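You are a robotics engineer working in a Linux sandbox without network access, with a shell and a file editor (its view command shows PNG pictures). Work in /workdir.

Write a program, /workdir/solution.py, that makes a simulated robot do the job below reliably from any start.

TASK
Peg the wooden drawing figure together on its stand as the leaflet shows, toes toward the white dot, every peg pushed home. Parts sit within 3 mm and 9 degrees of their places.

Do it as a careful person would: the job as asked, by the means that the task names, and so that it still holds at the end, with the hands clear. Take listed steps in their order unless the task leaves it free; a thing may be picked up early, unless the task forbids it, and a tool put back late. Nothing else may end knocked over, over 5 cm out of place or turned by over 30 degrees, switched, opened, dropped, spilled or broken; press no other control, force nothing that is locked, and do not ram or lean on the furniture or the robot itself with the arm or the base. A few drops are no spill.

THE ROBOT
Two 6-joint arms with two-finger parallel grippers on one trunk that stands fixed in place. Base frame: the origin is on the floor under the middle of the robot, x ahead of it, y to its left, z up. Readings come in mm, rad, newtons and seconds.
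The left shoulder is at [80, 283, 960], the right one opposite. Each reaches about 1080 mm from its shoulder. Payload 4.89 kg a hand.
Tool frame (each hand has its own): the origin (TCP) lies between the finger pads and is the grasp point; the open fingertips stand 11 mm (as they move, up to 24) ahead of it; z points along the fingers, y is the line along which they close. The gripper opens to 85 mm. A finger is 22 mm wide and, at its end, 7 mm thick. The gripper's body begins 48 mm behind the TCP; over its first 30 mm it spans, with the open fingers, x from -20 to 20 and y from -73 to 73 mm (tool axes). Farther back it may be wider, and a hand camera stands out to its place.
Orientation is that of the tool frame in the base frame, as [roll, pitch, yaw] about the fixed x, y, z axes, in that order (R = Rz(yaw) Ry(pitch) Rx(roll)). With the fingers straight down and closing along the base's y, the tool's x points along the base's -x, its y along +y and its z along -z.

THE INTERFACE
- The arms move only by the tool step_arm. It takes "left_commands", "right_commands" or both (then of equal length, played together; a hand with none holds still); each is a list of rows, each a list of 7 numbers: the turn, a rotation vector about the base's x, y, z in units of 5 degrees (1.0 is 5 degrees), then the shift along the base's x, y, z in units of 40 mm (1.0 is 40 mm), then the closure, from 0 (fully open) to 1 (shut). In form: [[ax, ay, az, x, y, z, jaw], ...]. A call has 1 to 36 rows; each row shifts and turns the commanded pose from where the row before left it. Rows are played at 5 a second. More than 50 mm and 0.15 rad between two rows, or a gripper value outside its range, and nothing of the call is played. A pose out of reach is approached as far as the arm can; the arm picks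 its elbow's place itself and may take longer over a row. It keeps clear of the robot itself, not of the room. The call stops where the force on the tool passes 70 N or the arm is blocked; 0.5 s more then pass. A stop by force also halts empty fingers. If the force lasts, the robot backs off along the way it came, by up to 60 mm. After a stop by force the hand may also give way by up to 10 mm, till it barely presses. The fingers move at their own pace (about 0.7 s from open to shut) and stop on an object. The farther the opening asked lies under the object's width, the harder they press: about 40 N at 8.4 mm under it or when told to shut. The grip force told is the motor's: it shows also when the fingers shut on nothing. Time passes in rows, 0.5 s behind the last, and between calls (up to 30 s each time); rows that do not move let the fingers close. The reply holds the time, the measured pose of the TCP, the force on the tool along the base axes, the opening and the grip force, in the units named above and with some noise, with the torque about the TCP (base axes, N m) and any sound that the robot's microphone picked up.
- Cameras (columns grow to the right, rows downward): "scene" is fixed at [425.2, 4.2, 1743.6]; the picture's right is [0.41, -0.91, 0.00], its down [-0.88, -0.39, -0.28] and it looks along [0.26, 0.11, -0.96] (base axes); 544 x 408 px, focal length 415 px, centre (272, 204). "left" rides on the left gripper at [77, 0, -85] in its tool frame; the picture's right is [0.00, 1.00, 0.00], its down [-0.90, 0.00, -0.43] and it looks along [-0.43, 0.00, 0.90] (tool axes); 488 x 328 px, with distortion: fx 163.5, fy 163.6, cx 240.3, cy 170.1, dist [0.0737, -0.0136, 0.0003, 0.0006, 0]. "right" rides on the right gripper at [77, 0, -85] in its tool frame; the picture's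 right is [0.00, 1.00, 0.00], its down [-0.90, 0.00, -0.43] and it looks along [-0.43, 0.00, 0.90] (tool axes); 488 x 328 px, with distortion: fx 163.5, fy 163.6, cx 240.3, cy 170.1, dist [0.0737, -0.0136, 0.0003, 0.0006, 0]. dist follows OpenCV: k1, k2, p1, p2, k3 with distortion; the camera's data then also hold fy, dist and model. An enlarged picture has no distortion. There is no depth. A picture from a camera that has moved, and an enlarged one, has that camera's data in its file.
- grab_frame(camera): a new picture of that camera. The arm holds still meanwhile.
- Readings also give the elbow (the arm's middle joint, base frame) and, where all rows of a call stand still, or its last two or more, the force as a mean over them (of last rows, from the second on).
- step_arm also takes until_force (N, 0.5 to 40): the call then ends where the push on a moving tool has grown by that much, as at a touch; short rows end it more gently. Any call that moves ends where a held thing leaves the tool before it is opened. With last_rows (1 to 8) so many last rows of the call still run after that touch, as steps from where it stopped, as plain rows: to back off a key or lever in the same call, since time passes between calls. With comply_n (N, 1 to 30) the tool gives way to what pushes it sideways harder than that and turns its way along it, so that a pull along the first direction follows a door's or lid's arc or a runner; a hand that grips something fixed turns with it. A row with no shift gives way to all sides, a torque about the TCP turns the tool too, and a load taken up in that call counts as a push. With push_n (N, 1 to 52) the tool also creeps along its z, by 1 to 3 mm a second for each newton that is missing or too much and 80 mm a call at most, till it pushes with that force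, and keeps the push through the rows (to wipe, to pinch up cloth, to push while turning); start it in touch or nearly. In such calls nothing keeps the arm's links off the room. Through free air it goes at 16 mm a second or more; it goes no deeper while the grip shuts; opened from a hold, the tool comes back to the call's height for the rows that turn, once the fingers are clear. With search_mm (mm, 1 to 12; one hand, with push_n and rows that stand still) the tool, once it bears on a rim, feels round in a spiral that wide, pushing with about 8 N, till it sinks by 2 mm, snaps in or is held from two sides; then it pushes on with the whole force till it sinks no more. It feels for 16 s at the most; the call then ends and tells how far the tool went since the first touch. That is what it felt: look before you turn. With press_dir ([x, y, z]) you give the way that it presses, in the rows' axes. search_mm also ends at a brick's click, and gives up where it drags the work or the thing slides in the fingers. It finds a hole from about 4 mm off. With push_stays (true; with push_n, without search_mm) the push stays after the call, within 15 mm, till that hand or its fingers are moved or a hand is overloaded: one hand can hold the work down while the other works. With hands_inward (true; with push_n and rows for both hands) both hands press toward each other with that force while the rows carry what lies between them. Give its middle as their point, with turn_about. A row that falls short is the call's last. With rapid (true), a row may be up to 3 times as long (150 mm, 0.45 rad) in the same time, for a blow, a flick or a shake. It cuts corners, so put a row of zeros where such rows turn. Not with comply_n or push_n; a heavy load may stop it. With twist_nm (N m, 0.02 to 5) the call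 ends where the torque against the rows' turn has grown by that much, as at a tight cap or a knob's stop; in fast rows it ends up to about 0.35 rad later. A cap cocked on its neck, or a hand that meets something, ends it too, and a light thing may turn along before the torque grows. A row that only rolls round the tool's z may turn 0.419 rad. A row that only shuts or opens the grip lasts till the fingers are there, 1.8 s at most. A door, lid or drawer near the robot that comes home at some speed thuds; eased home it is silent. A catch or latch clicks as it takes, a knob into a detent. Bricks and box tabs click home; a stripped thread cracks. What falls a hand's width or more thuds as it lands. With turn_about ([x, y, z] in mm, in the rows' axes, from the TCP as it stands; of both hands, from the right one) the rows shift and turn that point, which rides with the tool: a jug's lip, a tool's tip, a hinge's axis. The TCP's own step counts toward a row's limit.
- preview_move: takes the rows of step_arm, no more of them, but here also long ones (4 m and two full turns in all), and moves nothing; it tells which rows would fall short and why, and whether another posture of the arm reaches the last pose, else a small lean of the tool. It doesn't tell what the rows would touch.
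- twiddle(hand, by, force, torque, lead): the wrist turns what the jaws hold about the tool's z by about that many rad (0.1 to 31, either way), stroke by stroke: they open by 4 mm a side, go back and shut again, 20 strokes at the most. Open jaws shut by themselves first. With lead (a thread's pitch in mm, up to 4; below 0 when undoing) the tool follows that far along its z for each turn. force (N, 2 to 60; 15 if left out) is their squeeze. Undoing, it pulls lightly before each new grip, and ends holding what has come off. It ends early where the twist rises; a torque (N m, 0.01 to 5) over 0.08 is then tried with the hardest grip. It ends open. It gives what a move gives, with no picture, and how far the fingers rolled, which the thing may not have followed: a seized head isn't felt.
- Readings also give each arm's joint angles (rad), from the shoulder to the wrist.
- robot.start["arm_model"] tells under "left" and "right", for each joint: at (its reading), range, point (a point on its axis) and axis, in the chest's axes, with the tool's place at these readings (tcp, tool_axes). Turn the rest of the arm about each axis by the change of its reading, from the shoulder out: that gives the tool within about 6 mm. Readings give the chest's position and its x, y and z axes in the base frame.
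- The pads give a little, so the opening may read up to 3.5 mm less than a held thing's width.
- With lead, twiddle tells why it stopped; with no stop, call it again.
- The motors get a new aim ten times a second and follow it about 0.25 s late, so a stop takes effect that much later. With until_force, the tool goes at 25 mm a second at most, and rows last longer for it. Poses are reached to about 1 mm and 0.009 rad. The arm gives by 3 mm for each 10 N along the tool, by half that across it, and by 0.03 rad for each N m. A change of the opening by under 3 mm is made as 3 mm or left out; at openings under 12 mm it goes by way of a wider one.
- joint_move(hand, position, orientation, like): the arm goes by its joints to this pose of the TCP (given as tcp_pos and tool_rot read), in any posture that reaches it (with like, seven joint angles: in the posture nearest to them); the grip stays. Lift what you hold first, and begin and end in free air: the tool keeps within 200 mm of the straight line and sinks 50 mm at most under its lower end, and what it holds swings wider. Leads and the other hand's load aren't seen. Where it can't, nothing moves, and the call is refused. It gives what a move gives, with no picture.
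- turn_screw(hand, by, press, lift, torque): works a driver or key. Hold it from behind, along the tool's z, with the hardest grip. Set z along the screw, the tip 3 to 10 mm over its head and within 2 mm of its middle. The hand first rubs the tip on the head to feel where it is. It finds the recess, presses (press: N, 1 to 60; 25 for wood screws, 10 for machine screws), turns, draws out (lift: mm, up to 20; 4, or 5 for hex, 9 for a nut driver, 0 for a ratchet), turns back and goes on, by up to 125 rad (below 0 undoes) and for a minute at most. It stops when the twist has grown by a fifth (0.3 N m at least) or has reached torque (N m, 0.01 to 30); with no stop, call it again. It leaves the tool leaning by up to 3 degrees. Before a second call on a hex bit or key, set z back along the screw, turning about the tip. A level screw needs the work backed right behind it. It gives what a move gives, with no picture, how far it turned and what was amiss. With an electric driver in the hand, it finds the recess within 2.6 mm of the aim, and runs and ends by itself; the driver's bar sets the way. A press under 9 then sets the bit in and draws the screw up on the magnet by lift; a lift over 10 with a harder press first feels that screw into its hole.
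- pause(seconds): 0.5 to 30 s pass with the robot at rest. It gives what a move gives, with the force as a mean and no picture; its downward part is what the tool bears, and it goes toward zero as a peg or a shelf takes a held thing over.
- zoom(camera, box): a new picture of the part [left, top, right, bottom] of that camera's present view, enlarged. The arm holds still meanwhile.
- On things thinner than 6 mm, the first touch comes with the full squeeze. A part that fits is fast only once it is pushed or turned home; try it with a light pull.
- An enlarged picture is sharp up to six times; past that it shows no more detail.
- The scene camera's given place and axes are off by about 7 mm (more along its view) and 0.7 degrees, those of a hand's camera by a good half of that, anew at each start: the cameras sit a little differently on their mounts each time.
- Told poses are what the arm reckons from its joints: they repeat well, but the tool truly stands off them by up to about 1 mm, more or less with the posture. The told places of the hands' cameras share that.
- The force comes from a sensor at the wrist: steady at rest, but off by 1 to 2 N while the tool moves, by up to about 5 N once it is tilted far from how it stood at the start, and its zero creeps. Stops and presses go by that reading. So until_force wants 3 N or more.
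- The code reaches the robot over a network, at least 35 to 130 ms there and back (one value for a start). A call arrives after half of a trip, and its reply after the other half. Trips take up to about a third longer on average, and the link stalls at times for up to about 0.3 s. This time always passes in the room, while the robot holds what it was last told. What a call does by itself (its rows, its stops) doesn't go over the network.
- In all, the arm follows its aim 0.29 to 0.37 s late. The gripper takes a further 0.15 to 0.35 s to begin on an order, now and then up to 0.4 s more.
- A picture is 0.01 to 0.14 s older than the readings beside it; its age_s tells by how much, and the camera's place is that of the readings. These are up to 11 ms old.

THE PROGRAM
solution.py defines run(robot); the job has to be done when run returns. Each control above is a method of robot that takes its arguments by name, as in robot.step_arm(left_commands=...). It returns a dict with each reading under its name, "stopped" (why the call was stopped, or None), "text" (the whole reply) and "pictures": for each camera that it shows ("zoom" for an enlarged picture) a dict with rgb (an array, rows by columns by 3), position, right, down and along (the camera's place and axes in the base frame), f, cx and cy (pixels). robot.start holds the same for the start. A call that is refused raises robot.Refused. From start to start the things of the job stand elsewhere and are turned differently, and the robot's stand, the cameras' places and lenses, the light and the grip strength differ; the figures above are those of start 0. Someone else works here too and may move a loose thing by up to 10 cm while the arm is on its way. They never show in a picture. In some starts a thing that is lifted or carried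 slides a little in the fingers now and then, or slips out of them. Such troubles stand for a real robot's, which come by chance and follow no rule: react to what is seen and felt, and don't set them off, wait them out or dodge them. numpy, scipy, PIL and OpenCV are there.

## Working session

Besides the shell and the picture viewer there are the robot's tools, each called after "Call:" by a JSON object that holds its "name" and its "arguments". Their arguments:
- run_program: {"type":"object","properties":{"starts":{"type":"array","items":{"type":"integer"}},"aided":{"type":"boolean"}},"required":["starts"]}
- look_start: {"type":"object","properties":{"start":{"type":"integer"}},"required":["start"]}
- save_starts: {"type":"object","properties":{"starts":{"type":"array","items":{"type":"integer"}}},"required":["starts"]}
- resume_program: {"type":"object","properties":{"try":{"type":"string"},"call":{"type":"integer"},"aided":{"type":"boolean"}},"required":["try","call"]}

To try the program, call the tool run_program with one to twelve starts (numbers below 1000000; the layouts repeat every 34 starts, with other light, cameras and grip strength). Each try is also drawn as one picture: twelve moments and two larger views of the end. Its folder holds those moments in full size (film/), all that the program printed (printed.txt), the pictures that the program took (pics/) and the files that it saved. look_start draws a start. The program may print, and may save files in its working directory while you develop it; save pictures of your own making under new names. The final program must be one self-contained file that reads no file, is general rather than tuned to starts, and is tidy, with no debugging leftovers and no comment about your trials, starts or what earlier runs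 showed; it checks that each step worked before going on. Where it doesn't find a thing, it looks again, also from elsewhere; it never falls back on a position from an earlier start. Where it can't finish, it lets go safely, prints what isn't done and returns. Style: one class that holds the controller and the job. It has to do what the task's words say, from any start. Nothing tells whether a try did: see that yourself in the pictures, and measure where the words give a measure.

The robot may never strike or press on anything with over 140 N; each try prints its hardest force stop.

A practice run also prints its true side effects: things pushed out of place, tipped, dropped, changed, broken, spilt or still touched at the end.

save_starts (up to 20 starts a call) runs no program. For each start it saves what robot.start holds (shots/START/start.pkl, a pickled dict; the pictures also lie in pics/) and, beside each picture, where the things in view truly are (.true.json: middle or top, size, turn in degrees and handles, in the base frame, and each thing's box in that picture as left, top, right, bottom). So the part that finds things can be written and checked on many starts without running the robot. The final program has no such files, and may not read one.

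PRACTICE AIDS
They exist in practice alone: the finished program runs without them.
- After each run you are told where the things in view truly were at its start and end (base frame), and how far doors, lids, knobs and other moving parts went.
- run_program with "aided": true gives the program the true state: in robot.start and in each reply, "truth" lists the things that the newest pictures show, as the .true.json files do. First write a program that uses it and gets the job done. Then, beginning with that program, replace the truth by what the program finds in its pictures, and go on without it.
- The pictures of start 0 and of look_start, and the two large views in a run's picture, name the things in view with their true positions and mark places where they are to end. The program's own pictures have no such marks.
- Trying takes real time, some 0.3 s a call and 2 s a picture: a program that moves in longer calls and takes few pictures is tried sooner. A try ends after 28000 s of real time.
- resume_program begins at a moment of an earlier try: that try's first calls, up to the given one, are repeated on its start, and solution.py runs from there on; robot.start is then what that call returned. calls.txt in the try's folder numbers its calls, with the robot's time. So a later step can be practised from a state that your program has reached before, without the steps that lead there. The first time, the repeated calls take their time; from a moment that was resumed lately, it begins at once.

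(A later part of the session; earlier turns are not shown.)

```bash
cd /workdir/dev; cat p3_vision.py p4_survey.py
```

```text
# ---------------------------------------------------------------- seeing

# For each paint: the range of its hue, in degrees of the plane of tints, and its least chroma.
HUES = {LIGHT: (54, 105, 0.25), BROWN: (33, 55, 0.28), RED: (-15, 9, 0.5), MAHOGANY: (9, 33, 0.17)}


def project(view, points):
    local = (points - view.T[:3, 3]) @ view.T[:3, :3]
    return local[..., :2] / np.maximum(local[..., 2:], 1) * view.f + view.centre


def pixels_per_mm(view, p):
    return view.f / max((p - view.T[:3, 3]) @ view.T[:3, 2], 1)


def sample(image, pixels):
    pixels = pixels.astype(np.float32)
    return cv2.remap(image, pixels[..., 0], pixels[..., 1], cv2.INTER_LINEAR).astype(np.float32)


def plan_of(view, image, corner, size, height, cell):
    """The image as it falls on the level plane at height; rows run along x from corner, columns along y."""
    K = np.array([[view.f, 0, view.centre[0]], [0, view.f, view.centre[1]], [0, 0, 1]])
    H = K @ view.T[:3, :3].T @ np.stack([cell * Y, cell * X, np.append(corner, height) - view.T[:3, 3]], 1)
    plan = cv2.warpPerspective(image, H, (int(size[1]), int(size[0])), flags=cv2.INTER_LINEAR | cv2.WARP_INVERSE_MAP)
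    plan[H[2, 0] * np.arange(size[1]) + H[2, 1] * np.arange(size[0])[:, None] + H[2, 2] < 1] = 0
    return plan


def ramp(value, none, full):
    return np.clip((value - none) / (full - none), 0, 1)


def tints(colours):
    """Logarithms of red over green and of green over blue."""
    logs = np.log(np.asarray(colours, np.float32) + 4)
    return logs[..., 0] - logs[..., 1], logs[..., 1] - logs[..., 2]


def looks_like(colours, paint):
    """How well colours go with a paint, from 0 to 1."""
    colours = np.asarray(colours, np.float32)
    redness, yellowness = tints(colours)
    hue, chroma = np.degrees(np.arctan2(yellowness, redness)), np.hypot(redness, yellowness)
    low, high, vivid = HUES[paint]
    if paint == BROWN:
        high = high + 25 * ramp(colours[..., 0], 235, 250) * ramp(colours[..., 1], 235, 200)
    if paint == RED:
        high = high + 20 * ramp(chroma, 0.65, 0.85)
    likeness = ramp(hue, low - 3, low + 3) * ramp(hue, high + 3, high - 3) * ramp(chroma, 0.6 * vivid, vivid)
    if paint == LIGHT:
        return np.maximum(likeness, 0.8 * ramp(colours[..., 1], 225, 245))
    return likeness


def hidden(points, eye, body, spare=None):
    """Which points the body hides from eye, its piece number spare left out."""
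    back = inv(body.T)
    eye, rays = point(back, eye), (points - eye) @ back[:3, :3].T
    gone, directions = np.zeros(len(points), bool), unit(rays)
    for k, piece in enumerate(body.shape.pieces):
        if k == spare or piece.facing is not None:
            continue
        near = ~gone & (norm(cross(directions, piece.centre - eye)) < piece.radius)
        if near.any():
            rates = rays[near] @ piece.planes[:, :3].T + 1e-12
            crossings = -(piece.planes[:, :3] @ eye + piece.planes[:, 3] - 0.05) / rates
            enter = np.where(rates < 0, crossings, 0).max(1)
            gone[near] = enter < np.where(rates > 0, crossings, 1).min(1, initial=1)
    return gone


def outline(body, view, others=(), spacing=3.5):
    """Points on the body's visible outlines, with their outward normals in the picture."""
    eye, rows = view.T[:3, 3], []
    scale, spot = pixels_per_mm(view, middle(body)), project(view, middle(body))
    if scale > view.f / 25 or norm(spot - spot.clip(0, view.free.shape[::-1])) > 2 * scale * body.shape.radius:
        return None
    for k, piece in enumerate(body.shape.pieces):
        corners = apply(body.T, piece.points)
        pixels = project(view, corners)
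        a = cv2.convexHull(pixels.astype(np.float32), returnPoints=False)[:, 0]
        b = np.roll(a, -1)
        lengths = norm(pixels[b] - pixels[a]) + 1e-9
        run = np.cumsum(lengths)
        count = int(np.clip(run[-1] / spacing, 8, 160))
        at = (np.arange(count) + 0.5) * run[-1] / count
        side = np.searchsorted(run, at)
        a, b, share = a[side], b[side], ((run[side] - at) / lengths[side])[:, None]
        points = corners[a] * share + corners[b] * (1 - share)
        normals = unit((pixels[b] - pixels[a])[:, ::-1] * [1, -1])
        keep = sample(view.free, project(view, points)[None])[0] > 0.99
        if piece.facing is not None:
            keep &= (piece.facing[a] @ body.T[:3, :3].T * unit(eye - points)).sum(1) > 0.15
            keep &= (piece.facing.mean(0) @ body.T[:3, :3].T * unit(eye - points)).sum(1) > 0.2
        if keep.any():
            keep[keep] = ~hidden(points[keep], eye, body, k if piece.facing is None else piece.owner)
        rows.append(np.c_[points, normals, np.tile([piece.paint, run[-1] / count, k], (count, 1))][keep])
    rows = np.concatenate(rows)
    rays = np.reshape([middle(other) for other in others], (-1, 3)) - eye
    for other, aside in zip(others, norm(cross(rays, unit(middle(body) - eye)))):
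        if other is not body and len(rows) and aside < 1.2 * (other.shape.radius + body.shape.radius):
            rows = rows[~hidden(rows[:, :3], eye, other)]
    if len(rows) < 3:
        return None
    return SimpleNamespace(points=rows[:, :3], normals=rows[:, 3:5], paints=rows[:, 5].astype(int),
                           lengths=rows[:, 6] / scale, pieces=rows[:, 7].astype(int), scale=scale)


def find_edges(view, rim, reach):
    """For each outline point: how many pixels outward the likeliest edge lies, and how good it is."""
    span = max(reach * rim.scale, 1.5)
    per_pixel = 2 if span < 10 else 1
    count = int(np.ceil((span + 2.5) * per_pixel))
    offsets = np.arange(-count, count + 1) / per_pixel
    pixels = project(view, rim.points)[:, None] + offsets[:, None] * rim.normals[:, None]
    tangents = rim.normals[:, None, ::-1] * [1, -1]
    colours = sum(sample(view.image, pixels + t * tangents) for t in (-1, 0, 1)) / 3
    change = colours[:, 3 * per_pixel:-per_pixel] - colours[:, per_pixel:-3 * per_pixel]
    inner, outer = colours[:, :-4 * per_pixel], colours[:, 4 * per_pixel:]
    offsets = offsets[2 * per_pixel:-2 * per_pixel]
    steep = norm(change)
    contrast = steep / (norm(inner + outer) / 2 + 40)
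    score = contrast / (contrast + 0.1) * ramp(contrast, 0.015, 0.05)
    for paint in np.unique(rim.paints):
        rows = rim.paints == paint
        if paint in (DARK, WHITE):
            score[rows] *= (change[rows].sum(-1) > 0) == (paint == DARK)
        else:
            score[rows] *= (0.15 + 0.85 * looks_like(inner[rows], paint)) * (1 - 0.35 * looks_like(outer[rows], paint))
    score *= sample(view.free, pixels[:, 2 * per_pixel:-2 * per_pixel]) > 0.99
    score[:, 1:-1] *= (steep[:, 1:-1] >= steep[:, 2:]) & (steep[:, 1:-1] >= steep[:, :-2])
    best = 1 + (score * np.exp(-0.5 * (offsets / span) ** 2))[:, 1:-1].argmax(1)
    rows = np.arange(len(best))
    before, peak, after = steep[rows, best - 1], steep[rows, best], steep[rows, best + 1]
    between = np.clip((after - before) / np.maximum(2 * peak - before - after, 1e-3) / 2, -0.5, 0.5)
    return offsets[best] + between / per_pixel, score[rows, best]


def leeway(turns, shifts, axes=np.eye(3)):
    """The weights of a prior that lets a pose turn (degrees) and shift (mm) so much about given axes."""
    blocks = np.kron(np.eye(2), axes)
    return blocks @ np.diag(np.r_[rad(np.ones(3) * turns), np.ones(3) * shifts] ** -2.0) @ blocks.T


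def loosely(body, turns, shifts):
    """For fit: a body that may turn about its middle and shift."""
    return [body], leeway(turns, shifts), body.shape.centre


def fit(groups, views, reaches, others=(), mounts=()):
    """Moves bodies, and cameras on their mounts, till the outlines lie on the edges in the pictures.

    groups: (bodies that move as one, leeway, pivot in the first one's axes); a group may lie within an
    earlier one. mounts: (views that share an error, leeway in camera axes). reaches: how far edges are
    looked for, round by round. Returns how far each of the mounts has moved, as a pose.
    """
    moving = list({id(body): body for bodies, _, _ in groups for body in bodies}.values())
    everything = moving + [other for other in others if not among(other, moving)]
    size = 6 * (len(groups) + len(mounts))
    prior, total = np.zeros((size, size)), np.zeros(size)
    for k, entry in enumerate([*groups, *mounts]):
        prior[6 * k:6 * k + 6, 6 * k:6 * k + 6] = entry[1]
    for reach in reaches:
        pivots = [point(bodies[0].T, pivot) for bodies, _, pivot in groups]
        slopes, misses, weights, widths = [], [], [], []
        for body, view in itertools.product(moving, views):
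            rim = outline(body, view, everything)
            if rim is None:
                continue
            offsets, quality = find_edges(view, rim, reach)
            local = (rim.points - view.T[:3, 3]) @ view.T[:3, :3]
            push = np.c_[rim.normals, -(rim.normals * local[:, :2]).sum(1) / local[:, 2]] * view.f / local[:, 2:]
            outward = push @ view.T[:3, :3].T
            slope = np.zeros((len(local), size))
            for k, (bodies, _, _) in enumerate(groups):
                if among(body, bodies):
                    slope[:, 6 * k:6 * k + 6] = np.c_[cross(rim.points - pivots[k], outward), outward]
            for k, (mounted, _) in enumerate(mounts, len(groups)):
                if among(view, mounted):
                    slope[:, 6 * k:6 * k + 6] = -np.c_[cross(local, push), push]
            slopes.append(slope)
            misses.append(offsets)
            weights.append(quality * rim.lengths / (1 + (0.3 * rim.scale) ** 2) / 3)
            widths.append(np.full(len(local), max(0.4 * reach * rim.scale, 0.8)))
        if not slopes:
            break
        slopes, misses, weights, widths = map(np.concatenate, (slopes, misses, weights, widths))
        step = np.zeros(size)
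        for slack in (3, 2, 1.4, 1, 1, 1):
            trusted = slopes.T * weights / (1 + ((slopes @ step - misses) / (widths * slack)) ** 2) ** 2
            step = np.linalg.solve(trusted @ slopes + prior, trusted @ misses - prior @ total)
        total += step
        twists = step.reshape(-1, 6)
        for (bodies, _, _), pivot, twist in list(zip(groups, pivots, twists))[::-1]:
            motion = nudged(np.eye(4), twist, pivot)
            for body in bodies:
                body.T = motion @ body.T
        for (mounted, _), twist in zip(mounts, twists[len(groups):]):
            for view in mounted:
                view.T = view.T @ nudged(np.eye(4), twist, ORIGIN)
    return [nudged(np.eye(4), twist, ORIGIN) for twist in total.reshape(-1, 6)[len(groups):]]


def evidence(body, views, others=(), within=0.35):
    """Per view: the length of the body's outline that lies on a fitting edge, and that is in sight."""
    found = np.zeros((len(views), 2))
    for k, view in enumerate(views):
        rim = outline(body, view, others)
        if rim is not None:
            width = max(within * rim.scale, 1.0)
            offsets, quality = find_edges(view, rim, 2 * width / rim.scale)
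            found[k] = rim.lengths @ (ramp(quality, 0.08, 0.35) * ramp(np.abs(offsets), 1.5 * width, 0.5 * width)), rim.lengths.sum()
    return found


def match(body, views, others=(), within=0.35):
    """The share of the body's outline that the pictures bear out."""
    met, seen = evidence(body, views, others, within).sum(0)
    return met / (seen + 5)


def find_stand(view, region, height, cell=2.0):
    """The stand where the picture shows a brown disc with a white dot, or None."""
    size = ((region[1] - region[0]) / cell).astype(int)
    plan = plan_of(view, view.image, region[0], size, height, cell).astype(np.float32)
    free = (plan_of(view, view.free, region[0], size, height, cell) > 0).astype(np.float32)
    redness = np.clip(tints(plan)[0], 0, 0.45) * free
    radii = norm(grid(*[np.arange(-40, 41) * cell] * 2)).reshape(81, 81)
    means, shares = [], []
    for mask in (radii < 55, (radii > 66) & (radii < 80)):
        kernel = (mask / mask.sum()).astype(np.float32)
        shares.append(cv2.filter2D(free, -1, kernel, borderType=cv2.BORDER_CONSTANT))
        means.append(cv2.filter2D(redness, -1, kernel, borderType=cv2.BORDER_CONSTANT) / (shares[-1] + 0.02))
    score = (means[0] - means[1]) * (shares[0] > 0.6) * (shares[1] > 0.4)
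    if score.max() < 0.12:
        return None
    centre = np.array(np.unravel_index(score.argmax(), score.shape))
    angles = rad(np.arange(0, 360, 2))
    ring = centre + 48 / cell * bearing(angles)[:, :2]
    blue = cv2.GaussianBlur(plan[..., 2], (0, 0), 3 / cell)
    dot = angles[sample(blue, ring[None, :, ::-1])[0].argmax()]
    stand = thing("stand", shift(np.append(region[0] + centre * cell, height)) @ spin((dot - np.pi / 2) * Z))
    fit([loosely(stand, [0.3, 0.3, 10], 15)], [view], (8, 6, 4, 3, 2, 1))
    return stand if match(stand, [view], within=0.8) > 0.45 else None


def camera_pose(picture):
    axes = np.stack([picture["right"], picture["down"], picture["along"]], 1)
    return frame(Rotation.from_matrix(axes).as_matrix(), picture["position"])


def stitch(tiles, gains):
    """One evenly exposed view out of enlarged pictures that a camera took from one place."""
    f = np.median([tile["f"] for tile in tiles])
    boxes = np.array([(np.array([(0, 0), tile["rgb"].shape[1::-1]]) - [tile["cx"], tile["cy"]]) * f / tile["f"]
                      for tile in tiles])
    corner = boxes[:, 0].min(0)
    size = tuple(np.round(boxes[:, 1].max(0) - corner).astype(int).tolist())
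    total, weight = np.zeros(size[::-1] + (3,), np.float32), np.zeros(size[::-1], np.float32)
    exposures = []
    for tile, box in zip(tiles, boxes):
        scale = f / tile["f"]
        warp = np.c_[np.eye(2) * scale, box[0] - corner + (scale - 1) / 2]
        rgb = cv2.GaussianBlur(tile["rgb"].astype(np.float32), (0, 0), 0.6)
        rgb = cv2.warpAffine(rgb, warp, size, borderMode=cv2.BORDER_REPLICATE)
        inward = np.minimum.outer(*[np.minimum(np.arange(n), np.arange(n)[::-1]) for n in tile["rgb"].shape[:2]])
        share = cv2.warpAffine(inward.astype(np.float32), warp, size)
        both = (share > 1) & (weight > 1) & (rgb[..., 2] < 200)
        exposures.append(np.median((total[both, 2] / weight[both] + 2) / (rgb[both, 2] + 2)) if both.any() else 1)
        total += rgb * (exposures[-1] * share)[..., None]
        weight += share
    image = total * gains.astype(np.float32) / np.maximum(weight * np.median(exposures), 1e-3)[..., None]
    free = cv2.erode((weight > 0).astype(np.uint8), np.ones((3, 3)), borderType=cv2.BORDER_CONSTANT, borderValue=0)
    return SimpleNamespace(T=camera_pose(tiles[0]), f=f, centre=-corner - 0.5, free=free,
                           image=(image + 0.5).clip(0, 255).astype(np.uint8))


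def blank_out(view, centres, radii):
    """Marks what the balls hide as not free to see."""
    for centre, radius in zip(centres, radii + 0.4):
        ray = centre - view.T[:3, 3]
        if norm(ray) > radius + 15:
            ring = ray + (CIRCLE @ swing(Z, unit(ray))[:3, :3].T) * radius / np.sqrt(1 - (radius / norm(ray)) ** 2)
            ring = ring[unit(ring) @ view.T[:3, 2] > 0.1]
            if len(ring) > 2:
                polygon = cv2.convexHull(project(view, view.T[:3, 3] + ring).round().astype(np.int32))
                cv2.fillConvexPoly(view.free, polygon, 0)


# ---------------------------------------------------------------- finding loose parts

TABLE_GUESS = 730.0                             # only to aim the first pictures; it is measured then
REGION = np.array([[560.0, -560.0], [1040.0, 620.0]])   # the part of the table that the arms can work on
AROUND_BOARD = np.array([[-205, -500], [215, 430]])     # where parts are looked for, from the board's middle
FIELD = np.array([1.32, 0.9])                   # tangents of half a hand camera's field of view
# Azimuth and elevation of the camera from the stand, its distance, and the roll of the wrist.
CALIBRATION_VIEWS = [(180, 75, 240, 0), (150, 75, 370, -70), (100, 50, 250, -130), (200, 45, 250, -150),
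                     (150, 45, 240, -50), (110, 50, 250, 30), (180, 70, 240, 90), (215, 50, 250, 60)]
# Where the camera goes for a survey: x, y from the stand, and height over the table.
STATIONS = np.array([(540, 0, 270), (540, 240, 270), (560, 460, 270), (700, 330, 300), (880, 440, 270),
                     (880, 160, 270), (720, 0, 300), (880, -160, 270), (880, -480, 270), (700, -340, 300),
                     (560, -490, 270), (540, -240, 270)], float)
CELL = 2.0                                      # size of the cells in which space is carved
SPREAD = grid(*[(-2.5, 0, 2.5)] * 3)
FAINT = 0.4                                     # the least fill at which a part is looked for
LEAFLET = np.arange(0, 290, 8)[:, None] * [0.55, 0, 1]      # up the leaflet's easel, from its foot
Setback = RuntimeError


def layer(view, image):
    """A picture of half the size with what is free to see, as a weight, in one more channel."""
    image = np.dstack([image * view.free[..., None], view.free]).astype(np.float32)
    small = (255 * cv2.pyrDown(image)).astype(np.uint8)
    return SimpleNamespace(T=view.T, f=view.f / 2, centre=view.centre / 2, image=small)


def mean_plan(layers, region, height):
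    """The mean of the layers on a level plane, where enough of them show it."""
    size = ((region[1] - region[0]) / CELL).astype(int)
    total = sum(plan_of(one, one.image, region[0], size, height, CELL).astype(np.float32) for one in layers) / 255
    return total[..., :-1] / np.maximum(total[..., -1:], 2.5)


def opened(mask, width):
    return cv2.morphologyEx(mask.astype(np.uint8), cv2.MORPH_OPEN, np.ones((int(width / CELL) | 1,) * 2)) > 0


def find_board(views, region, table):
    """The pose of the felt board's top, found by the racks on it, and these racks."""
    height = table + BOARD_HEIGHT
    plan = mean_plan([layer(view, looks_like(view.image, MAHOGANY)[..., None]) for view in views],
                     region, height + RACK_HEIGHT)[..., 0]
    plan = cv2.blur(plan, (5, 5)) - 0.4
    tops = (RACK_PLACES[:, None] + grid(np.linspace(-18, 18, 5), np.linspace(-103, 103, 24), [0])).reshape(-1, 3)
    best = (0, None)
    for turn in spin(rad(np.arange(-20, 21))[:, None] * Z):
        kernel = np.zeros((401, 401), np.float32)
        kernel[tuple((apply(turn, tops)[:, :2] / CELL + 200.5).astype(int).T)] = 1 / len(tops)
        score = cv2.filter2D(plan, -1, kernel, borderType=cv2.BORDER_CONSTANT)
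        if score.max() > best[0]:
            place = region[0] + CELL * np.array(np.unravel_index(score.argmax(), score.shape))
            best = (score.max(), shift(np.append(place, height)) @ turn)
    if best[0] < 0.2:
        raise Setback("the board was not found")
    racks = [thing("rack", best[1] @ shift(place)) for place in RACK_PLACES]
    fit([(racks, leeway([0.01, 0.01, 2], [4, 4, 0.1]), -RACK_PLACES[0])], views, (4, 2, 1))
    return racks[0].T @ shift(-RACK_PLACES[0]), racks


def on_board(board, points, margin=0.0):
    return (np.abs((points - board[:3, 3]) @ board[:3, :2]) < BOARD + margin).all(-1)


def ground(board, stand, points, margin=0.0):
    """The height of the table, the board, the rack or the stand that lies under each point."""
    local = (points - board[:3, 3]) @ board[:3, :2]
    on_rack = (np.abs(local[..., None, :] - RACK_PLACES[:, :2]) < KIT["rack"].corners[:, :2].max(0) + margin).all(-1)
    on_stand = norm(points[..., :2] - stand.T[:2, 3]) < stand.shape.corners[:, 0].max() + margin
    return board[2, 3] + np.select([on_stand, on_rack.any(-1), on_board(board, points, margin)],
                                   [STAND_HEIGHT, RACK_HEIGHT, 0], -BOARD_HEIGHT)


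def find_clutter(views, board):
    """Points on what else stands round the board (the leaflet behind it, heaps beside it), and what they cover."""
    table = board[2, 3] - BOARD_HEIGHT
    region = board[:2, 3] + np.array([[-BOARD[0], -BOARD[1] - 150], [BOARD[0] + 170, BOARD[1] + 200]])
    layers = []
    for view in views:
        redness, yellowness = tints(view.image)
        layers.append(layer(view, np.dstack([((yellowness < 0.17) | (yellowness > 0.55)) & (redness > -0.12)])))
    spots = grid(*[low + CELL * np.arange(int((high - low) / CELL)) for low, high in region.T], [table])
    odd = mean_plan(layers, region, table)[..., 0] > 0.5
    odd = opened(odd & ~on_board(board, spots, 4).reshape(odd.shape), 30)
    spots[:, 2] += np.minimum(10 + CELL * ndimage.distance_transform_edt(odd).ravel(), 80)
    spots = spots[odd.ravel()]
    behind = (spots - board[:3, 3]) @ board[:3, :2]
    behind = (behind[:, 0] > BOARD[0]) & (np.abs(behind[:, 1]) < BOARD[1] - 30)
    foot = spots[behind][np.unique(spots[behind, 1] // 6, return_index=True)[1]] * [1, 1, 0] + [-3, 0, table]
    heaps = thinned(spots[~behind], 7)
    return np.r_[(foot[:, None] + LEAFLET).reshape(-1, 3), heaps, (heaps + heaps * [1, 1, 0] + table * Z) / 2], thinned(spots, 9)


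def foreground(view, board):
    """How much each pixel looks like a part's light wood, brown wood or red felt, as a layer.

    The bare table has the colour of the light wood; it is told by being a wide area with no edge in it.
    """
    maps = np.dstack([looks_like(view.image, paint) for paint in (LIGHT, BROWN, RED)])
    scale = view.f / 1.1 / (view.T[2, 3] - board[2, 3])
    logs = cv2.GaussianBlur(np.log(view.image + np.float32(10)), (0, 0), 0.6 + 0.5 * scale)
    steep = np.hypot(*[cv2.Sobel(logs, -1, k, 1 - k) for k in (0, 1)]).max(2) / 8 * scale
    inland = cv2.distanceTransform(((steep < 0.035) & (maps.max(2) > 0.1)).astype(np.uint8), cv2.DIST_L2, 3)
    rim = project(view, apply(board, grid(*[np.linspace(3 - half, half - 3, 30) for half in BOARD], [0])))
    cv2.fillConvexPoly(inland, cv2.convexHull(rim.clip(-2e4, 2e4).astype(np.int32)), 0)
    _, labels, sizes, _ = cv2.connectedComponentsWithStats((inland > 2.5 * scale).astype(np.uint8))
    wide = (sizes[:, 4] > 2500 * scale ** 2)[labels] & (labels > 0)
    maps *= (cv2.distanceTransform((~wide).astype(np.uint8), cv2.DIST_L2, 3) > 4.5 * scale)[..., None]
    return layer(view, maps)


def carve(views, region, board):
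    """For each cell over the region and each paint of the parts, how sure it is to be filled: 0 to 255."""
    layers = [foreground(view, board) for view in views]
    slices = []
    for height in board[2, 3] - BOARD_HEIGHT + np.arange(0, 96, CELL):
        paints = mean_plan(layers, region, height)
        filled = paints.sum(-1, keepdims=True)
        slices.append((255 * ramp(filled, 0.5, 0.85) * ramp(paints, 0.1, 0.4)).astype(np.uint8))
    return SimpleNamespace(cells=np.stack(slices, 2), origin=np.append(region[0], board[2, 3] - BOARD_HEIGHT))


def cell_index(space, points):
    return tuple(np.moveaxis(((points - space.origin) / CELL + 0.5).astype(int).clip(
        0, np.array(space.cells.shape[:3]) - 1), -1, 0))


def probes(shape):
    """Points in the shape and round it, the paints that they ask for, and the weights of finding these."""
    inner, outer = slice(None, None, len(shape.core) // 90 | 1), shape.halo[::len(shape.halo) // 50 | 1]
    count = len(shape.core[inner])
    return (np.r_[shape.core[inner], outer], np.r_[shape.paints[inner], [np.bincount(shape.paints).argmax()] * len(outer)],
            np.r_[np.full(count, 1 / count), np.full(len(outer), -0.6 / len(outer))].astype(np.float32) / 255)


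def fill(space, shape, poses):
    """How well the shape fills the carved space at each pose, with nothing round it: up to 1."""
    points, paints, weights = probes(shape)
    return space.cells[cell_index(space, apply(poses, points)) + (paints,)] @ weights


def proposals(space, kinds, board, stand, region):
    """Parts at rest that would fit into the carved space."""
    columns = np.argwhere(space.cells.max((2, 3)) > 128)
    spots = np.c_[space.origin[:2] + CELL * columns, np.zeros(len(columns))]
    spots = spots[((spots[:, :2] > region[0]) & (spots[:, :2] < region[1])).all(1)]
    spots[:, 2] = ground(board, stand, spots)
    raised = spots[:, 2] > board[2, 3] + 1
    strides, found = np.array(space.cells.strides[:3]), []
    for shape, kind in ((KIT[kind], kind) for kind in kinds):
        points, paints, weights = probes(shape)
        leaning = [point(spin(lean * unit(cross(up, Z))), up) for up in shape.rests for lean in (-0.25, 0.25)
                   if abs(up[2]) < 0.3 and shape.radius > 24]
        for way, up in enumerate(shape.rests + leaning):
            lying = swing(up, Z) @ shift(-shape.centre)
            lying = shift(-apply(lying, shape.corners)[:, 2].min() * Z) @ lying
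            places = np.r_[spots, spots[raised] - (PEG if up[2] > 0.99 else RACK_HEIGHT) * Z]
            places = places[space.cells[cell_index(space, places + point(lying, shape.centre))].max(-1) > 128]
            count = 1 if shape.fold == 0 and abs(up[2]) > 0.99 else int(np.clip(shape.radius, 18, 40))
            full = np.pi if shape.fold == 2 and abs(up[2]) > 0.99 else 2 * np.pi
            turns = spin(np.linspace(0, full, count, endpoint=False)[:, None] * Z) @ lying
            starts = np.stack(cell_index(space, places), 1) @ strides
            offsets = np.round(apply(turns, points) / CELL).astype(int) @ strides + paints
            fills = np.stack([space.cells.take(starts[:, None] + row, mode="clip") @ weights for row in offsets], 1)
            tree = cKDTree(places)
            for _ in range(80):
                if fills.max(initial=0) < FAINT:
                    break
                place, turn = np.unravel_index(fills.argmax(), fills.shape)
                found.append(thing(kind, shift(places[place]) @ turns[turn]))
                found[-1].way = (kind, way)
                alike = (turn + np.arange(-(count // 10), count // 10 + 1)) % count
                fills[np.ix_(tree.query_ball_point(places[place], 10), alike)] = 0
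    return found


def settle(space, part, random):
    """Shakes the part's pose into the carved space."""
    for size in (1, 1, 0.7, 0.5, 0.3):
        twists = random.normal(0, size, (80, 6)) * np.repeat([3 / part.shape.radius, 1.5], 3)
        fills = fill(space, part.shape, nudged(part.T, twists, middle(part)))
        part.T = nudged(part.T, twists[np.argsort(fills)[-10:]].mean(0), middle(part))


def nearest_views(views, p, count):
    showing = [view for view in views if sample(view.free, project(view, p[None])[None])[0, 0] > 0.5]
    return sorted(showing, key=lambda view: norm(view.T[:3, 3] - p) ** 2 / (view.T[2, 3] - p[2]) / view.f)[:count]


def best_rival(rivals, views, others):
    """Of several guesses at one place, the one that the views bear out best, fitted to them; or None."""
    for keep, count, reaches in ((6, 4, (3, 2)), (1, 7, (2, 1.5, 1))):
        for part in rivals:
            fit([loosely(part, 15, 5)], views[:count], reaches, others)
            met, length = evidence(part, views[:count], others, 0.6).sum(0)
            part.match, part.score = met / (length + 5), met - 1.2 * (length - met)
        rivals = sorted((part for part in rivals if part.match > 0.3), key=lambda part: -part.score)[:keep]
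    return rivals[0] if rivals and rivals[0].match > 0.5 else None


def find_parts(views, region, wanted, known, board, clutter, random):
    """The wanted kinds of part (a list with repeats) that the views show in the region.

    known: the things whose places are known, the stand first.
    """
    space, found = carve(views, region + [[-40], [40]], board), []

    def explain(body):
        space.cells[cell_index(space, (apply(body.T, body.shape.core)[:, None] + SPREAD).reshape(-1, 3))] = 0

    def worth(part):
        return (fill(space, part.shape, part.T) - FAINT + 0.05) * part.shape.volume ** 0.25

    def missing():
        sure = [part.kind for part in found if part.match > 0.6]
        return [kind for kind in sorted(set(wanted)) if sure.count(kind) < wanted.count(kind)]

    for body in known:
        if body.kind != "rack":
            explain(body)
    space.cells[cell_index(space, (clutter[:, None] + 2 * grid(*[range(-6, 7)] * 2, [0])).reshape(-1, 3))[:2]] = 0
    for _ in range(3):
        options, before, misses = proposals(space, missing(), board, known[0], region), len(found), 0
        centres, worths = np.reshape([middle(part) for part in options], (-1, 3)), np.array([*map(worth, options)])
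        while misses < 14:
            needed = worths * np.isin([part.kind for part in options], missing())
            if not (needed > 0).any():
                break
            centre = centres[needed.argmax()]
            near = np.flatnonzero((norm(centres - centre) < 12) & (worths > 0.35 * needed.max()))
            rivals = [options[k] for k in near[np.argsort(-worths[near])]]
            ranks = [sum(one.way == part.way for one in rivals[:k]) for k, part in enumerate(rivals)]
            rivals = [rivals[k] for k in np.argsort(ranks, kind="stable")[:36]]
            worths[near] = 0
            for part in rivals[:3]:
                rivals.append(thing(part.kind, part.T))
                settle(space, rivals[-1], random)
            part = best_rival(rivals, nearest_views(views, centre, 7), known + found)
            if part is None:
                misses += 1
                continue
            found.append(part)
            explain(part)
            for k in np.flatnonzero((norm(centres - centre) < 80) & (worths > 0)):
                worths[k] = worth(options[k])
        if len(found) == before:
            break
    return [part for kind in sorted(set(wanted)) for part in sorted(
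        (part for part in found if part.kind == kind), key=lambda part: -part.match)[:wanted.count(kind)]]
```

```bash
cd /workdir/dev; cat p5_robot.py
```

```text
# ---------------------------------------------------------------- the controller and the job

PLAY = 5.0                      # by how much the fingers open wider than a part, at the least
BACK_OFF = 50.0                 # how far from a part the open hand begins and ends its straight way
LIFT = 20.0                     # how far over its place a held part begins and ends its straight way
UNSURVEYED = 110.0              # how high the arms stay over the table till it is surveyed
PATIENCE = 16                   # how many steps in a row may add nothing to the figure
STRIDE = 16.0                   # the mesh of the lattice in which the way of a held part is sought
CLOSE = (160, 210, 280)         # from how far one part of the figure is looked at
FAR = (350, 420, 490)           # and the whole figure
JOINT = grid((-4, 4), (-4, 4), (-1, 5, 12))     # what has to be in sight round a socket
REGRIP = 25.0                   # what it costs to lay a part down and take it anew


class Builder:
    """Finds the parts with the hands' cameras and pegs them together in the leaflet's order."""

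    def __init__(self, robot):
        self.robot = robot
        self.readings = {}
        self.note(robot.start)
        self.lens = {hand: robot.start["pictures"][hand] for hand in SIDE}
        self.told_mount = {hand: inv(self.tool(hand)) @ camera_pose(self.lens[hand]) for hand in SIDE}
        self.mount_error = {hand: np.eye(4) for hand in SIDE}
        self.gains = {hand: np.ones(3) for hand in SIDE}
        self.closure = {hand: 0.0 for hand in SIDE}
        self.held = {hand: None for hand in SIDE}       # (part, its pose in the tool's axes)
        self.holds = {kind: ways_to_hold(KIT[kind]) for kind, _, _ in STEPS}
        self.random = np.random.default_rng(0)
        self.table = TABLE_GUESS
        self.board = None                               # the pose of the felt board's top
        self.clutter = None                             # spots on the table that other things cover
        self.racks = []
        self.furniture = grid([REGION[1, 0] - 20], np.arange(-600, 700, 20), self.table + np.arange(0, 330, 20))
        self.stand = None
        self.figure = []                                # the stand and all that is pegged on it
        self.amiss = []                                 # parts of the figure that were seen not to sit well
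        self.loose = []
        self.last_seen = []                             # where parts were when they went missing
        self.doubted = ORIGIN                           # where a part was last hard to make out
        self.figure_in_doubt = False
        self.grip = None                                # how the last part was taken

    # ------------------------------------------------------------ state

    def note(self, reply):
        self.readings.update({key: value for key, value in reply.items() if key != "pictures"})
        return reply

    def tool(self, hand):
        return frame(Rotation.from_euler("xyz", self.readings[hand + "_tool_rot"]).as_matrix(),
                     self.readings[hand + "_tcp_pos"])

    def joints(self, hand):
        return inverse(hand, self.tool(hand))[0]

    def gap(self, hand):
        return float(np.clip(self.readings[hand + "_finger_gap"], 0, OPEN))

    def force(self, hand):
        return np.array(self.readings[hand + "_force"], float)

    def mount(self, hand):
        return self.told_mount[hand] @ self.mount_error[hand]

    def load(self, hand):
        if self.held[hand] is None:
            return None
        part, seat = self.held[hand]
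        return apply(seat, thinned(part.shape.skin, 7))

    def balls(self, hand):
        return arm_balls(hand, self.joints(hand), self.gap(hand), self.load(hand))

    def bodies(self):
        return self.figure + self.loose + self.racks

    # ------------------------------------------------------------ keeping clear

    def room(self, hand=None, but=(), extra=()):
        """What there is to keep clear of; with the other arm, if the hand is named."""
        bodies = [body for body in self.bodies() if not among(body, but)] + list(extra)
        points = np.concatenate([self.furniture] + [apply(body.T, body.shape.skin) for body in bodies])
        centres, radii = self.balls(OTHER[hand]) if hand else (np.zeros((0, 3)), np.zeros(0))
        return SimpleNamespace(cloud=make_cloud(points), centres=centres, radii=radii)

    def clearance(self, hand, q, gap, room, load=None, enough=30.0):
        """The least distance, up to enough, between the arm at joint angles (n, 6) and the room."""
        if len(q) > 300:
            return np.concatenate([self.clearance(hand, q[k:k + 300], gap, room, load, enough)
                                   for k in range(0, len(q), 300)])
        centres, radii = arm_balls(hand, q, gap, load)
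        heights = centres[..., 2] - radii - self.table
        if self.board is None:
            heights -= UNSURVEYED
        else:
            low = heights < enough + BOARD_HEIGHT + RACK_HEIGHT
            heights[low] -= ground(self.board, self.stand, centres[low], 1.5) - self.table
        least = cloud_gaps(room.cloud, centres, radii, np.minimum(heights.min(1), enough))
        least = np.minimum(least, ball_gaps(centres, radii, room.centres, room.radii) - 6)
        wrist = (radii > 20) & (radii < 46)
        forearm = radii == 52
        own = norm(centres[:, wrist, None] - centres[:, None, forearm]) - radii[wrist, None] - 52
        return np.minimum(least, 4 * own.min((1, 2)))

    def route(self, hand, goal, room):
        """The legs, as the tool's poses row by row, of a free way to the joint angles goal; or None."""
        start, gap, load = self.joints(hand), self.gap(hand), self.load(hand)
        ends = np.stack([start, goal])
        at_ends = self.clearance(hand, ends, gap, room, load)
        tips = forward(hand, ends)[0][:, :3, 3]

        def free_part(a, b):
            """How far from a toward b the way is free, and whether that is all of it."""
            steps = int(np.abs(b - a) @ [900, 900, 600, 350, 280, 120] / 14) + 2
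            q = np.linspace(a, b, steps)[1:]
            away = norm(forward(hand, q)[0][:, None, :3, 3] - tips)
            needed = np.minimum((at_ends - 1.5 + 0.12 * away).min(1), 24)
            blocked = self.clearance(hand, q, gap, room, load) < needed
            return (q[blocked.argmax() - 2] if blocked.argmax() > 1 else None, False) if blocked.any() else (b, True)

        if free_part(start, goal)[1]:
            return [sweep(hand, start, goal)]
        trees = [[[start]], [[goal]]]
        for attempt in range(240):
            growing, waiting = trees[attempt % 2], trees[1 - attempt % 2]
            base = forward(hand, growing[self.random.integers(len(growing))][-1])[0]
            away = unit(Z - base[:3, 2] - 0.3 * X + self.random.normal(0, 0.1 + attempt / 80, 3))
            target, slack = inverse(hand, shift(away * self.random.uniform(50, 160)) @ base)
            if slack < 0 or attempt % 10 > 7:
                share = self.random.uniform(0, 1, 6)
                target = np.clip(0.5 * (start * share + goal * (1 - share) + PARKED)
                                 + self.random.normal(0, 0.4, 6), JOINT_LOW, JOINT_HIGH)
            branch = min(growing, key=lambda way: norm(way[-1] - target))
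            reached, _ = free_part(branch[-1], target)
            if reached is None:
                continue
            growing.append(branch + [reached])
            for branch in sorted(waiting, key=lambda way: norm(way[-1] - reached))[:2]:
                if free_part(reached, branch[-1])[1]:
                    way = (growing[-1] + branch[::-1])[::-1 if attempt % 2 else 1]
                    short = [0]
                    while short[-1] < len(way) - 1:
                        short.append(next((k for k in range(len(way) - 1, short[-1] + 1, -1)
                                           if free_part(way[short[-1]], way[k])[1]), short[-1] + 1))
                    return [sweep(hand, way[a], way[b]) for a, b in zip(short, short[1:])]
        return None

    def low_route(self, hand, goal, room):
        """As route, but so that the held part stays low and over the board, where a fall does least harm."""
        part, seat = self.held[hand]
        start, centre = self.joints(hand), point(seat, part.shape.centre)
        a, b = point(forward(hand, np.stack([start, goal]))[0], centre)
        count = int(max(norm((b - a)[:2]) / STRIDE, np.abs(goal - start).max() / 0.1)) + 2
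        rise = round((b - a)[2] / STRIDE)
        nodes = grid(range(count), range(-3, 4), range(min(rise, 0), max(rise, 0) + 9))
        ends = [norm(nodes).argmin(), norm(nodes - [count - 1, 0, rise]).argmin()]
        share = nodes[:, :1] / (count - 1)
        places = a + share * (b - a - rise * STRIDE * Z) + STRIDE * nodes[:, 1:] @ [unit(cross(Z, b - a)), Z]
        turned = forward(hand, start + share * (goal - start))[0]
        q, slack = inverse(hand, shift(places - point(turned, centre)) @ turned)
        gaps = self.clearance(hand, q, self.gap(hand), room, self.load(hand), 20.0)
        needed = np.minimum((gaps[ends] - 1.5 + 0.12 * norm(places[:, None] - places[ends])).min(1), 18)
        free = (gaps > needed) & (slack > 0)
        i, j = cKDTree(nodes).query_pairs(1.8, output_type="ndarray").T
        lengths = norm(nodes[i] - nodes[j])
        keep = free[i] & free[j] & (np.abs(q[i] - q[j]).max(1) < 0.25) & ((lengths < 1.1) | (gaps[i] + gaps[j] > 26))
        risks = 1 + (places[:, 2] - self.table) / 30 + 5 * ~on_board(self.board, places, -50)
        graph = sparse.csr_matrix(((lengths * (risks[i] + risks[j]))[keep], (i[keep], j[keep])), (len(nodes),) * 2)
        onward = sparse.csgraph.dijkstra(graph, False, ends[1], return_predecessors=True)[1]
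        way = [ends[0]]
        while onward[way[-1]] >= 0:
            way.append(onward[way[-1]])
        if way[-1] != ends[1]:
            return self.route(hand, goal, room)
        return [np.concatenate([sweep(hand, q[a], q[b], 0.45) for a, b in zip(way, way[1:])])]

    # ------------------------------------------------------------ moving

    def play(self, hand, poses, **options):
        """Takes the tool through the poses, one row each; tells why it stopped early, or None."""
        poses = np.concatenate([self.tool(hand)[None], poses])
        rows = np.c_[turn_between(poses[:-1], poses[1:]) / rad(5), np.diff(poses[:, :3, 3], axis=0) / 40,
                     np.full(len(poses) - 1, self.closure[hand])]
        for first in range(0, len(rows), 36):
            reply = self.note(self.robot.step_arm(**{hand + "_commands": rows[first:first + 36].tolist()}, **options))
            if reply["stopped"]:
                return reply["stopped"]
        return None

    def line(self, hand, goal, step=20.0, pivot=None, **options):
        """Moves the tool to goal so that the TCP, or the point pivot, goes straight, by step mm a row at most."""
        start = self.tool(hand)
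        pivot = start[:3, 3] if pivot is None else pivot
        twist = np.r_[turn_between(start, goal), point(goal @ inv(start), pivot) - pivot]
        count = int(max(norm(twist[:3]) / 0.1, norm(goal[:3, 3] - start[:3, 3]) / step)) + 1
        return self.play(hand, nudged(start, np.linspace(0, 1, count + 1)[1:, None] * twist, pivot), **options)

    def travel(self, hand, goal):
        """Moves the arm round all that is known to the joint angles goal, parking the other if need be."""
        if np.abs(goal - self.joints(hand)).max() < 0.02:
            return
        crowded = ball_gaps(*arm_balls(hand, goal[None], self.gap(hand), self.load(hand)), *self.balls(OTHER[hand]))[0] < 18
        route = self.low_route if self.held[hand] else self.route
        way = None if crowded else route(hand, goal, self.room(hand))
        if way is None and self.held[OTHER[hand]] is None and norm(self.joints(OTHER[hand]) - PARKED) > 0.1:
            self.travel(OTHER[hand], PARKED)
            way = route(hand, goal, self.room(hand))
        if way is None:
            raise Setback(f"no free way for the {hand} arm")
        for leg in way:
            stopped = self.play(hand, leg)
            if stopped:
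                raise Setback(f"the {hand} arm was stopped on its way: {stopped}")
            if norm(self.tool(hand)[:3, 3] - leg[-1, :3, 3]) > 5:
                raise Setback(f"the {hand} arm fell short of its goal")

    def arrive(self, hand, goal, step=12.0):
        """Moves the tool straight to goal, and corrects what it then is off."""
        for _ in range(3):
            stopped = self.line(hand, goal, step)
            if stopped:
                raise Setback(f"the {hand} arm was stopped: {stopped}")
            if norm(self.tool(hand)[:3, 3] - goal[:3, 3]) < 0.4:
                break

    def set_fingers(self, hand, opening):
        self.closure[hand] = float(np.clip(1 - opening / OPEN, 0, 1))
        self.play(hand, self.tool(hand)[None])

    def rest(self, seconds=0.5):
        self.note(self.robot.pause(seconds=seconds))

    def ease_off(self, hand, unloaded):
        """Gives way till the wrist feels about the force that it felt unloaded."""
        for _ in range(3):
            self.rest()
            push = self.force(hand) - unloaded
            if norm(push) < 1.5:
                break
            self.line(hand, shift(0.25 * push) @ self.tool(hand))

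    # ------------------------------------------------------------ looking

    def photo(self, hand, points, zoom=6.0, most=1):
        """One picture of the points, put together from up to most enlarged ones."""
        lens = self.lens[hand]
        size = np.array(lens["rgb"].shape[1::-1], float)
        local = apply(inv(self.tool(hand) @ self.mount(hand)), points)
        rays = np.clip(local[:, :2] / np.maximum(local[:, 2:], 1), -FIELD, FIELD)
        low, high = rays.min(0), rays.max(0)
        while True:
            window = size / lens["f"] / zoom
            counts = np.ceil((high - low) / window / 0.95).clip(1).astype(int)
            if counts.prod() <= most or zoom <= 1:
                break
            zoom = max(zoom / 1.04, 1)
        tiles = []
        for index in grid(*map(np.arange, counts)):
            centre = (low + high) / 2 + (index - (counts - 1) / 2) * window * 0.95
            corners = centre + window * grid((-0.5, 0.5), (-0.5, 0.5))
            squares = (corners ** 2).sum(1, keepdims=True).clip(0, 3)
            corners = corners * (1 + lens["dist"][0] * squares + lens["dist"][1] * squares ** 2)
            corners = corners * lens["f"] + [lens["cx"], lens["cy"]]
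            box = np.r_[corners.min(0).clip(0, size - 20), corners.max(0).clip(20, size)]
            tiles.append(self.robot.zoom(camera=hand, box=box.tolist())["pictures"]["zoom"])
        view = stitch(tiles, self.gains[hand])
        view.hand, view.tool = hand, view.T @ inv(self.told_mount[hand])
        view.T = view.T @ self.mount_error[hand]
        for arm in SIDE:
            blank_out(view, *arm_balls(arm, self.joints(arm), self.gap(arm)))
        return view

    def vantages(self, hand, eyes, costs, targets, aside=(0,), gap=OPEN, weights=None):
        """Reachable tool poses with the camera at one of the eyes and the targets in view, the best first."""
        ways = grid((-8, 8, 22), aside, np.arange(0, 360, 30))
        looks = unit(np.c_[-np.tan(rad(ways[:, 0])), np.tan(rad(ways[:, 1])), np.ones(len(ways))])
        leans = np.stack([spin(rad(roll) * Z) @ swing(look, Z) for look, roll in zip(looks, ways[:, 2])])
        sights = np.stack([swing(Z, unit(unit(targets - eye).mean(0))) for eye in eyes])
        tools = (shift(eyes) @ sights)[:, None] @ leans @ shift(-self.mount(hand)[:3, 3])
        alike = np.ptp(targets, axis=0).max() < 40
        seen = self.in_view(hand, (tools[:1] if alike else tools).reshape(-1, 4, 4), targets, gap)
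        costs = (costs[:, None] + 4 * (1 - np.average(seen, 1, weights).reshape(-1, len(ways)))).ravel()
        q, slack = inverse(hand, tools.reshape(-1, 4, 4))
        costs = costs + 0.12 * np.abs(q - self.joints(hand)).max(1) + 0.3 * ramp(slack, 0.3, 0)
        order = np.argsort(costs)
        return q[order[slack[order] > 0.02]], costs[order[slack[order] > 0.02]]

    def in_view(self, hand, tools, targets, gap):
        """Which targets the hand's camera sees past its own gripper, for each tool pose."""
        mount, balls = self.mount(hand), gripper_balls(gap)
        balls = balls[(balls[:, 3] > 3) & (balls[:, 2] > -100)]
        local = apply(inv(tools), targets).reshape(-1, 3)
        rays = apply(inv(mount), local)
        seen = (np.abs(rays[:, :2]) < 0.97 * FIELD * rays[:, 2:]).all(1)
        seen[seen] = sight_clearance(mount[:3, 3], local[seen], balls[balls[:, 0] < 40, :3], balls[balls[:, 0] < 40, 3]) > 1
        return seen.reshape(len(tools), -1)

    def go_to_first(self, hand, choices, margin=18.0):
        """Travels to the first of the joint angles that is clear of everything; False if there is none."""
        room, failures = self.room(hand), 0
        for first in range(0, min(len(choices), 1500), 50):
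            batch = choices[first:first + 50]
            for q in batch[self.clearance(hand, batch, self.gap(hand), room, self.load(hand)) > margin][:2]:
                try:
                    self.travel(hand, q)
                    self.rest()
                    return True
                except Setback:
                    failures += 1
                    if failures > 2:
                        return False
        return False

    # ------------------------------------------------------------ finding the stand, calibrating

    def locate_stand(self):
        """Looks for the stand from above the table's near edge, from ever other places."""
        targets = grid(np.linspace(*REGION[:, 0], 5), np.linspace(-300, 300, 7), [self.table])
        for hand, x, y in itertools.chain(*[[("left", x, y), ("right", x, -y)]
                                            for x, y in ((560, 90), (700, 250), (640, 0))]):
            eye = np.array([[x, y, self.table + 370.0]])
            if self.go_to_first(hand, self.vantages(hand, eye, np.zeros(1), targets + y * Y)[0]):
                view = self.photo(hand, targets + y * Y, 1.8, 2)
                stand = find_stand(view, REGION, self.table + BOARD_HEIGHT + STAND_HEIGHT)
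                if stand is not None:
                    return stand
            self.travel(hand, PARKED)
        raise Setback("the stand was not found")

    def fit_mounts(self, groups, views, reaches, play):
        """Fits the groups, and the cameras on their hands, to views that may each be off by play mm more."""
        for view in views:
            view.T = view.tool @ self.mount(view.hand)
        shared = [([view for view in views if view.hand == hand], leeway(0.5, 5)) for hand in SIDE]
        changes = fit(groups, views, reaches, mounts=shared + [([view], leeway(0.1 * play, play)) for view in views])
        for hand, change in zip(SIDE, changes):
            self.mount_error[hand] = self.mount_error[hand] @ change

    def calibrate(self):
        """Finds the stand and, from many views of it, how each camera truly sits on its hand."""
        guess = self.locate_stand().T[:3, 3]
        around = np.stack([guess[:2] - 100, guess[:2] + 100])
        targets = guess + 78 * CIRCLE[::4]
        views, stands = [], []
        for hand in sorted(SIDE, key=lambda one: -norm(self.joints(one) - PARKED)):
            for azimuth, elevation, distance, roll in CALIBRATION_VIEWS:
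                s = SIDE[hand]
                spread = grid((-15, 0, 15), (-8, 0, 8))
                eyes = guess + distance * bearing(rad(s * azimuth + spread[:, 0]), rad(elevation + spread[:, 1]))
                q, costs = self.vantages(hand, eyes, norm(spread) / 100, targets)
                if self.go_to_first(hand, q[np.argsort(costs + 0.6 * np.abs(q[:, 5] - rad(roll)))]):
                    view = self.photo(hand, targets)
                    stand = find_stand(view, around, guess[2])
                    if stand is not None:
                        views.append(view)
                        stands.append(stand)
            self.travel(hand, PARKED)
        if min(sum(view.hand == hand for view in views) for hand in SIDE) < 4:
            raise Setback("too few clear views of the stand")
        system = np.concatenate([np.c_[np.eye(3), -view.T[:3, :3] * (view.hand == "left"),
                                       -view.T[:3, :3] * (view.hand == "right")] for view in views])
        rough = np.linalg.lstsq(system, np.concatenate([stand.T[:3, 3] for stand in stands]), rcond=None)[0]
        for hand, error in zip(SIDE, (rough[3:6], rough[6:])):
            self.mount_error[hand] = self.mount_error[hand] @ shift(error)
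        toes = np.median([stand.T[:2, 1] for stand in stands], 0)
        self.stand = thing("stand", shift(rough[:3]) @ spin(np.arctan2(-toes[0], toes[1]) * Z))
        self.fit_mounts([loosely(self.stand, [0.01, 0.01, 5], 5)], views, (5, 4, 3, 2, 1.5, 1, 1), 0.7)
        if match(self.stand, views, within=0.7) < 0.55:
            raise Setback("the views of the stand do not agree")
        felt = self.stand.T[:3, 3] - STAND_HEIGHT * Z + 72 * CIRCLE
        for hand in SIDE:
            colours = np.concatenate([sample(view.image, project(view, felt)[None])[0] + 1
                                      for view in views if view.hand == hand])
            grey = np.median(colours / colours.mean(1, keepdims=True), 0) / self.gains[hand]
            self.gains[hand] = np.clip(grey.max() / grey, 1, 1.6)
        self.figure = [self.stand]
        self.table = self.stand.T[2, 3] - STAND_HEIGHT - BOARD_HEIGHT
        return views

    # ------------------------------------------------------------ surveying

    def scan(self, stations, region):
        """Pictures of the region's part of the table, taken from about each of the stations."""
        spots = grid(*[np.linspace(low, high, int((high - low) / 60) + 2) for low, high in region.T], [self.table])
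        views, times_seen = [], np.zeros(len(spots))
        for station in stations:
            hand = "left" if station[1] > 0 else "right"
            eyes = station + grid((0, -40, -90), (0, -30, 30), (0, 50))
            near = norm(spots - station) < 1.8 * (station[2] - self.table)
            if near.sum() < 2:
                continue
            self.travel(OTHER[hand], PARKED)
            choices = self.vantages(hand, eyes, norm(eyes - station) / 100, spots[near], (0, -20, 20),
                                    weights=0.6 ** times_seen[near])[0]
            if self.go_to_first(hand, choices):
                near &= self.in_view(hand, self.tool(hand)[None], spots, self.gap(hand))[0]
                if near.any():
                    views.append(self.photo(hand, np.r_[spots[near], spots[near] + 50 * Z], 3.0, 9))
                    times_seen += near
        return views

    def survey(self, earlier):
        """Finds the board, what stands round it and the parts; makes the calibration finer on the way."""
        across = self.stand.T[1, 3]
        region = np.array([[REGION[0, 0], across - 520], [REGION[1, 0] - 20, across + 450]])
        views = self.scan(STATIONS + [0, across, self.table], region)
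        _, self.racks = find_board(views, region, self.table)
        if match(self.stand, nearest_views(views, self.stand.T[:3, 3], 5), within=1.5) < 0.4:
            raise Setback("the stand has been moved")
        groups = [(bodies, leeway([0.01, 0.01, 1], 3), ORIGIN) for bodies in (self.racks, self.figure)]
        self.fit_mounts(groups, earlier + views, (3, 2, 1.5, 1, 1, 0.7), 0.5)
        self.board = self.racks[0].T @ shift(-RACK_PLACES[0])
        self.table = self.board[2, 3] - BOARD_HEIGHT
        self.furniture, self.clutter = find_clutter(views, self.board)
        self.take_stock(views, self.board[:2, 3] + AROUND_BOARD)
        return views

    def missing(self):
        """The kinds of the parts, with repeats, that are neither in the figure nor found."""
        known = [body.kind for body in self.figure + self.loose + [load[0] for load in self.held.values() if load]]
        return [kind for kind, count, _ in STEPS for _ in range(count - known.count(kind))]

    def take_stock(self, views, region):
        """Forgets the loose parts that the views do not bear out, and finds the missing ones in the region."""
        for part in list(self.loose):
            close = nearest_views(views, middle(part), 7)
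            if len(close) > 3:
                fit([loosely(part, 3, 1)], close, (1.5, 1), self.bodies())
                if match(part, close, self.bodies(), 0.6) < 0.5:
                    self.forget(part)
        if self.missing():
            self.loose += find_parts(views, region, self.missing(), self.bodies(), self.board, self.clutter, self.random)

    def forget(self, part):
        self.loose = without(part, self.loose)

    def search(self, around=None):
        """Looks for the missing parts round a point, or all over the table; each time from other places."""
        region = self.board[:2, 3] + AROUND_BOARD
        if around is None:
            stations = STATIONS + [0, self.board[1, 3], self.table] + self.random.uniform(-35, 35, STATIONS.shape)
        else:
            around = np.clip(around[:2], *region)
            region = np.clip(around + [[-150], [150]], *(region + [[-20], [60]]))
            angles = self.random.uniform(0, 1) + np.arange(7) * 2 * np.pi / 7
            stations = np.append(around, self.table + 240) + 140 * bearing(angles)
        views = self.scan(sorted(stations, key=lambda station: station[1] > 0), region)
        fit([(self.racks, leeway(0.01, 0.05), ORIGIN)], views, (2, 1.5, 1), self.bodies(),
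            [([view], leeway(0.06, 0.5)) for view in views])
        self.take_stock(views, region)
```

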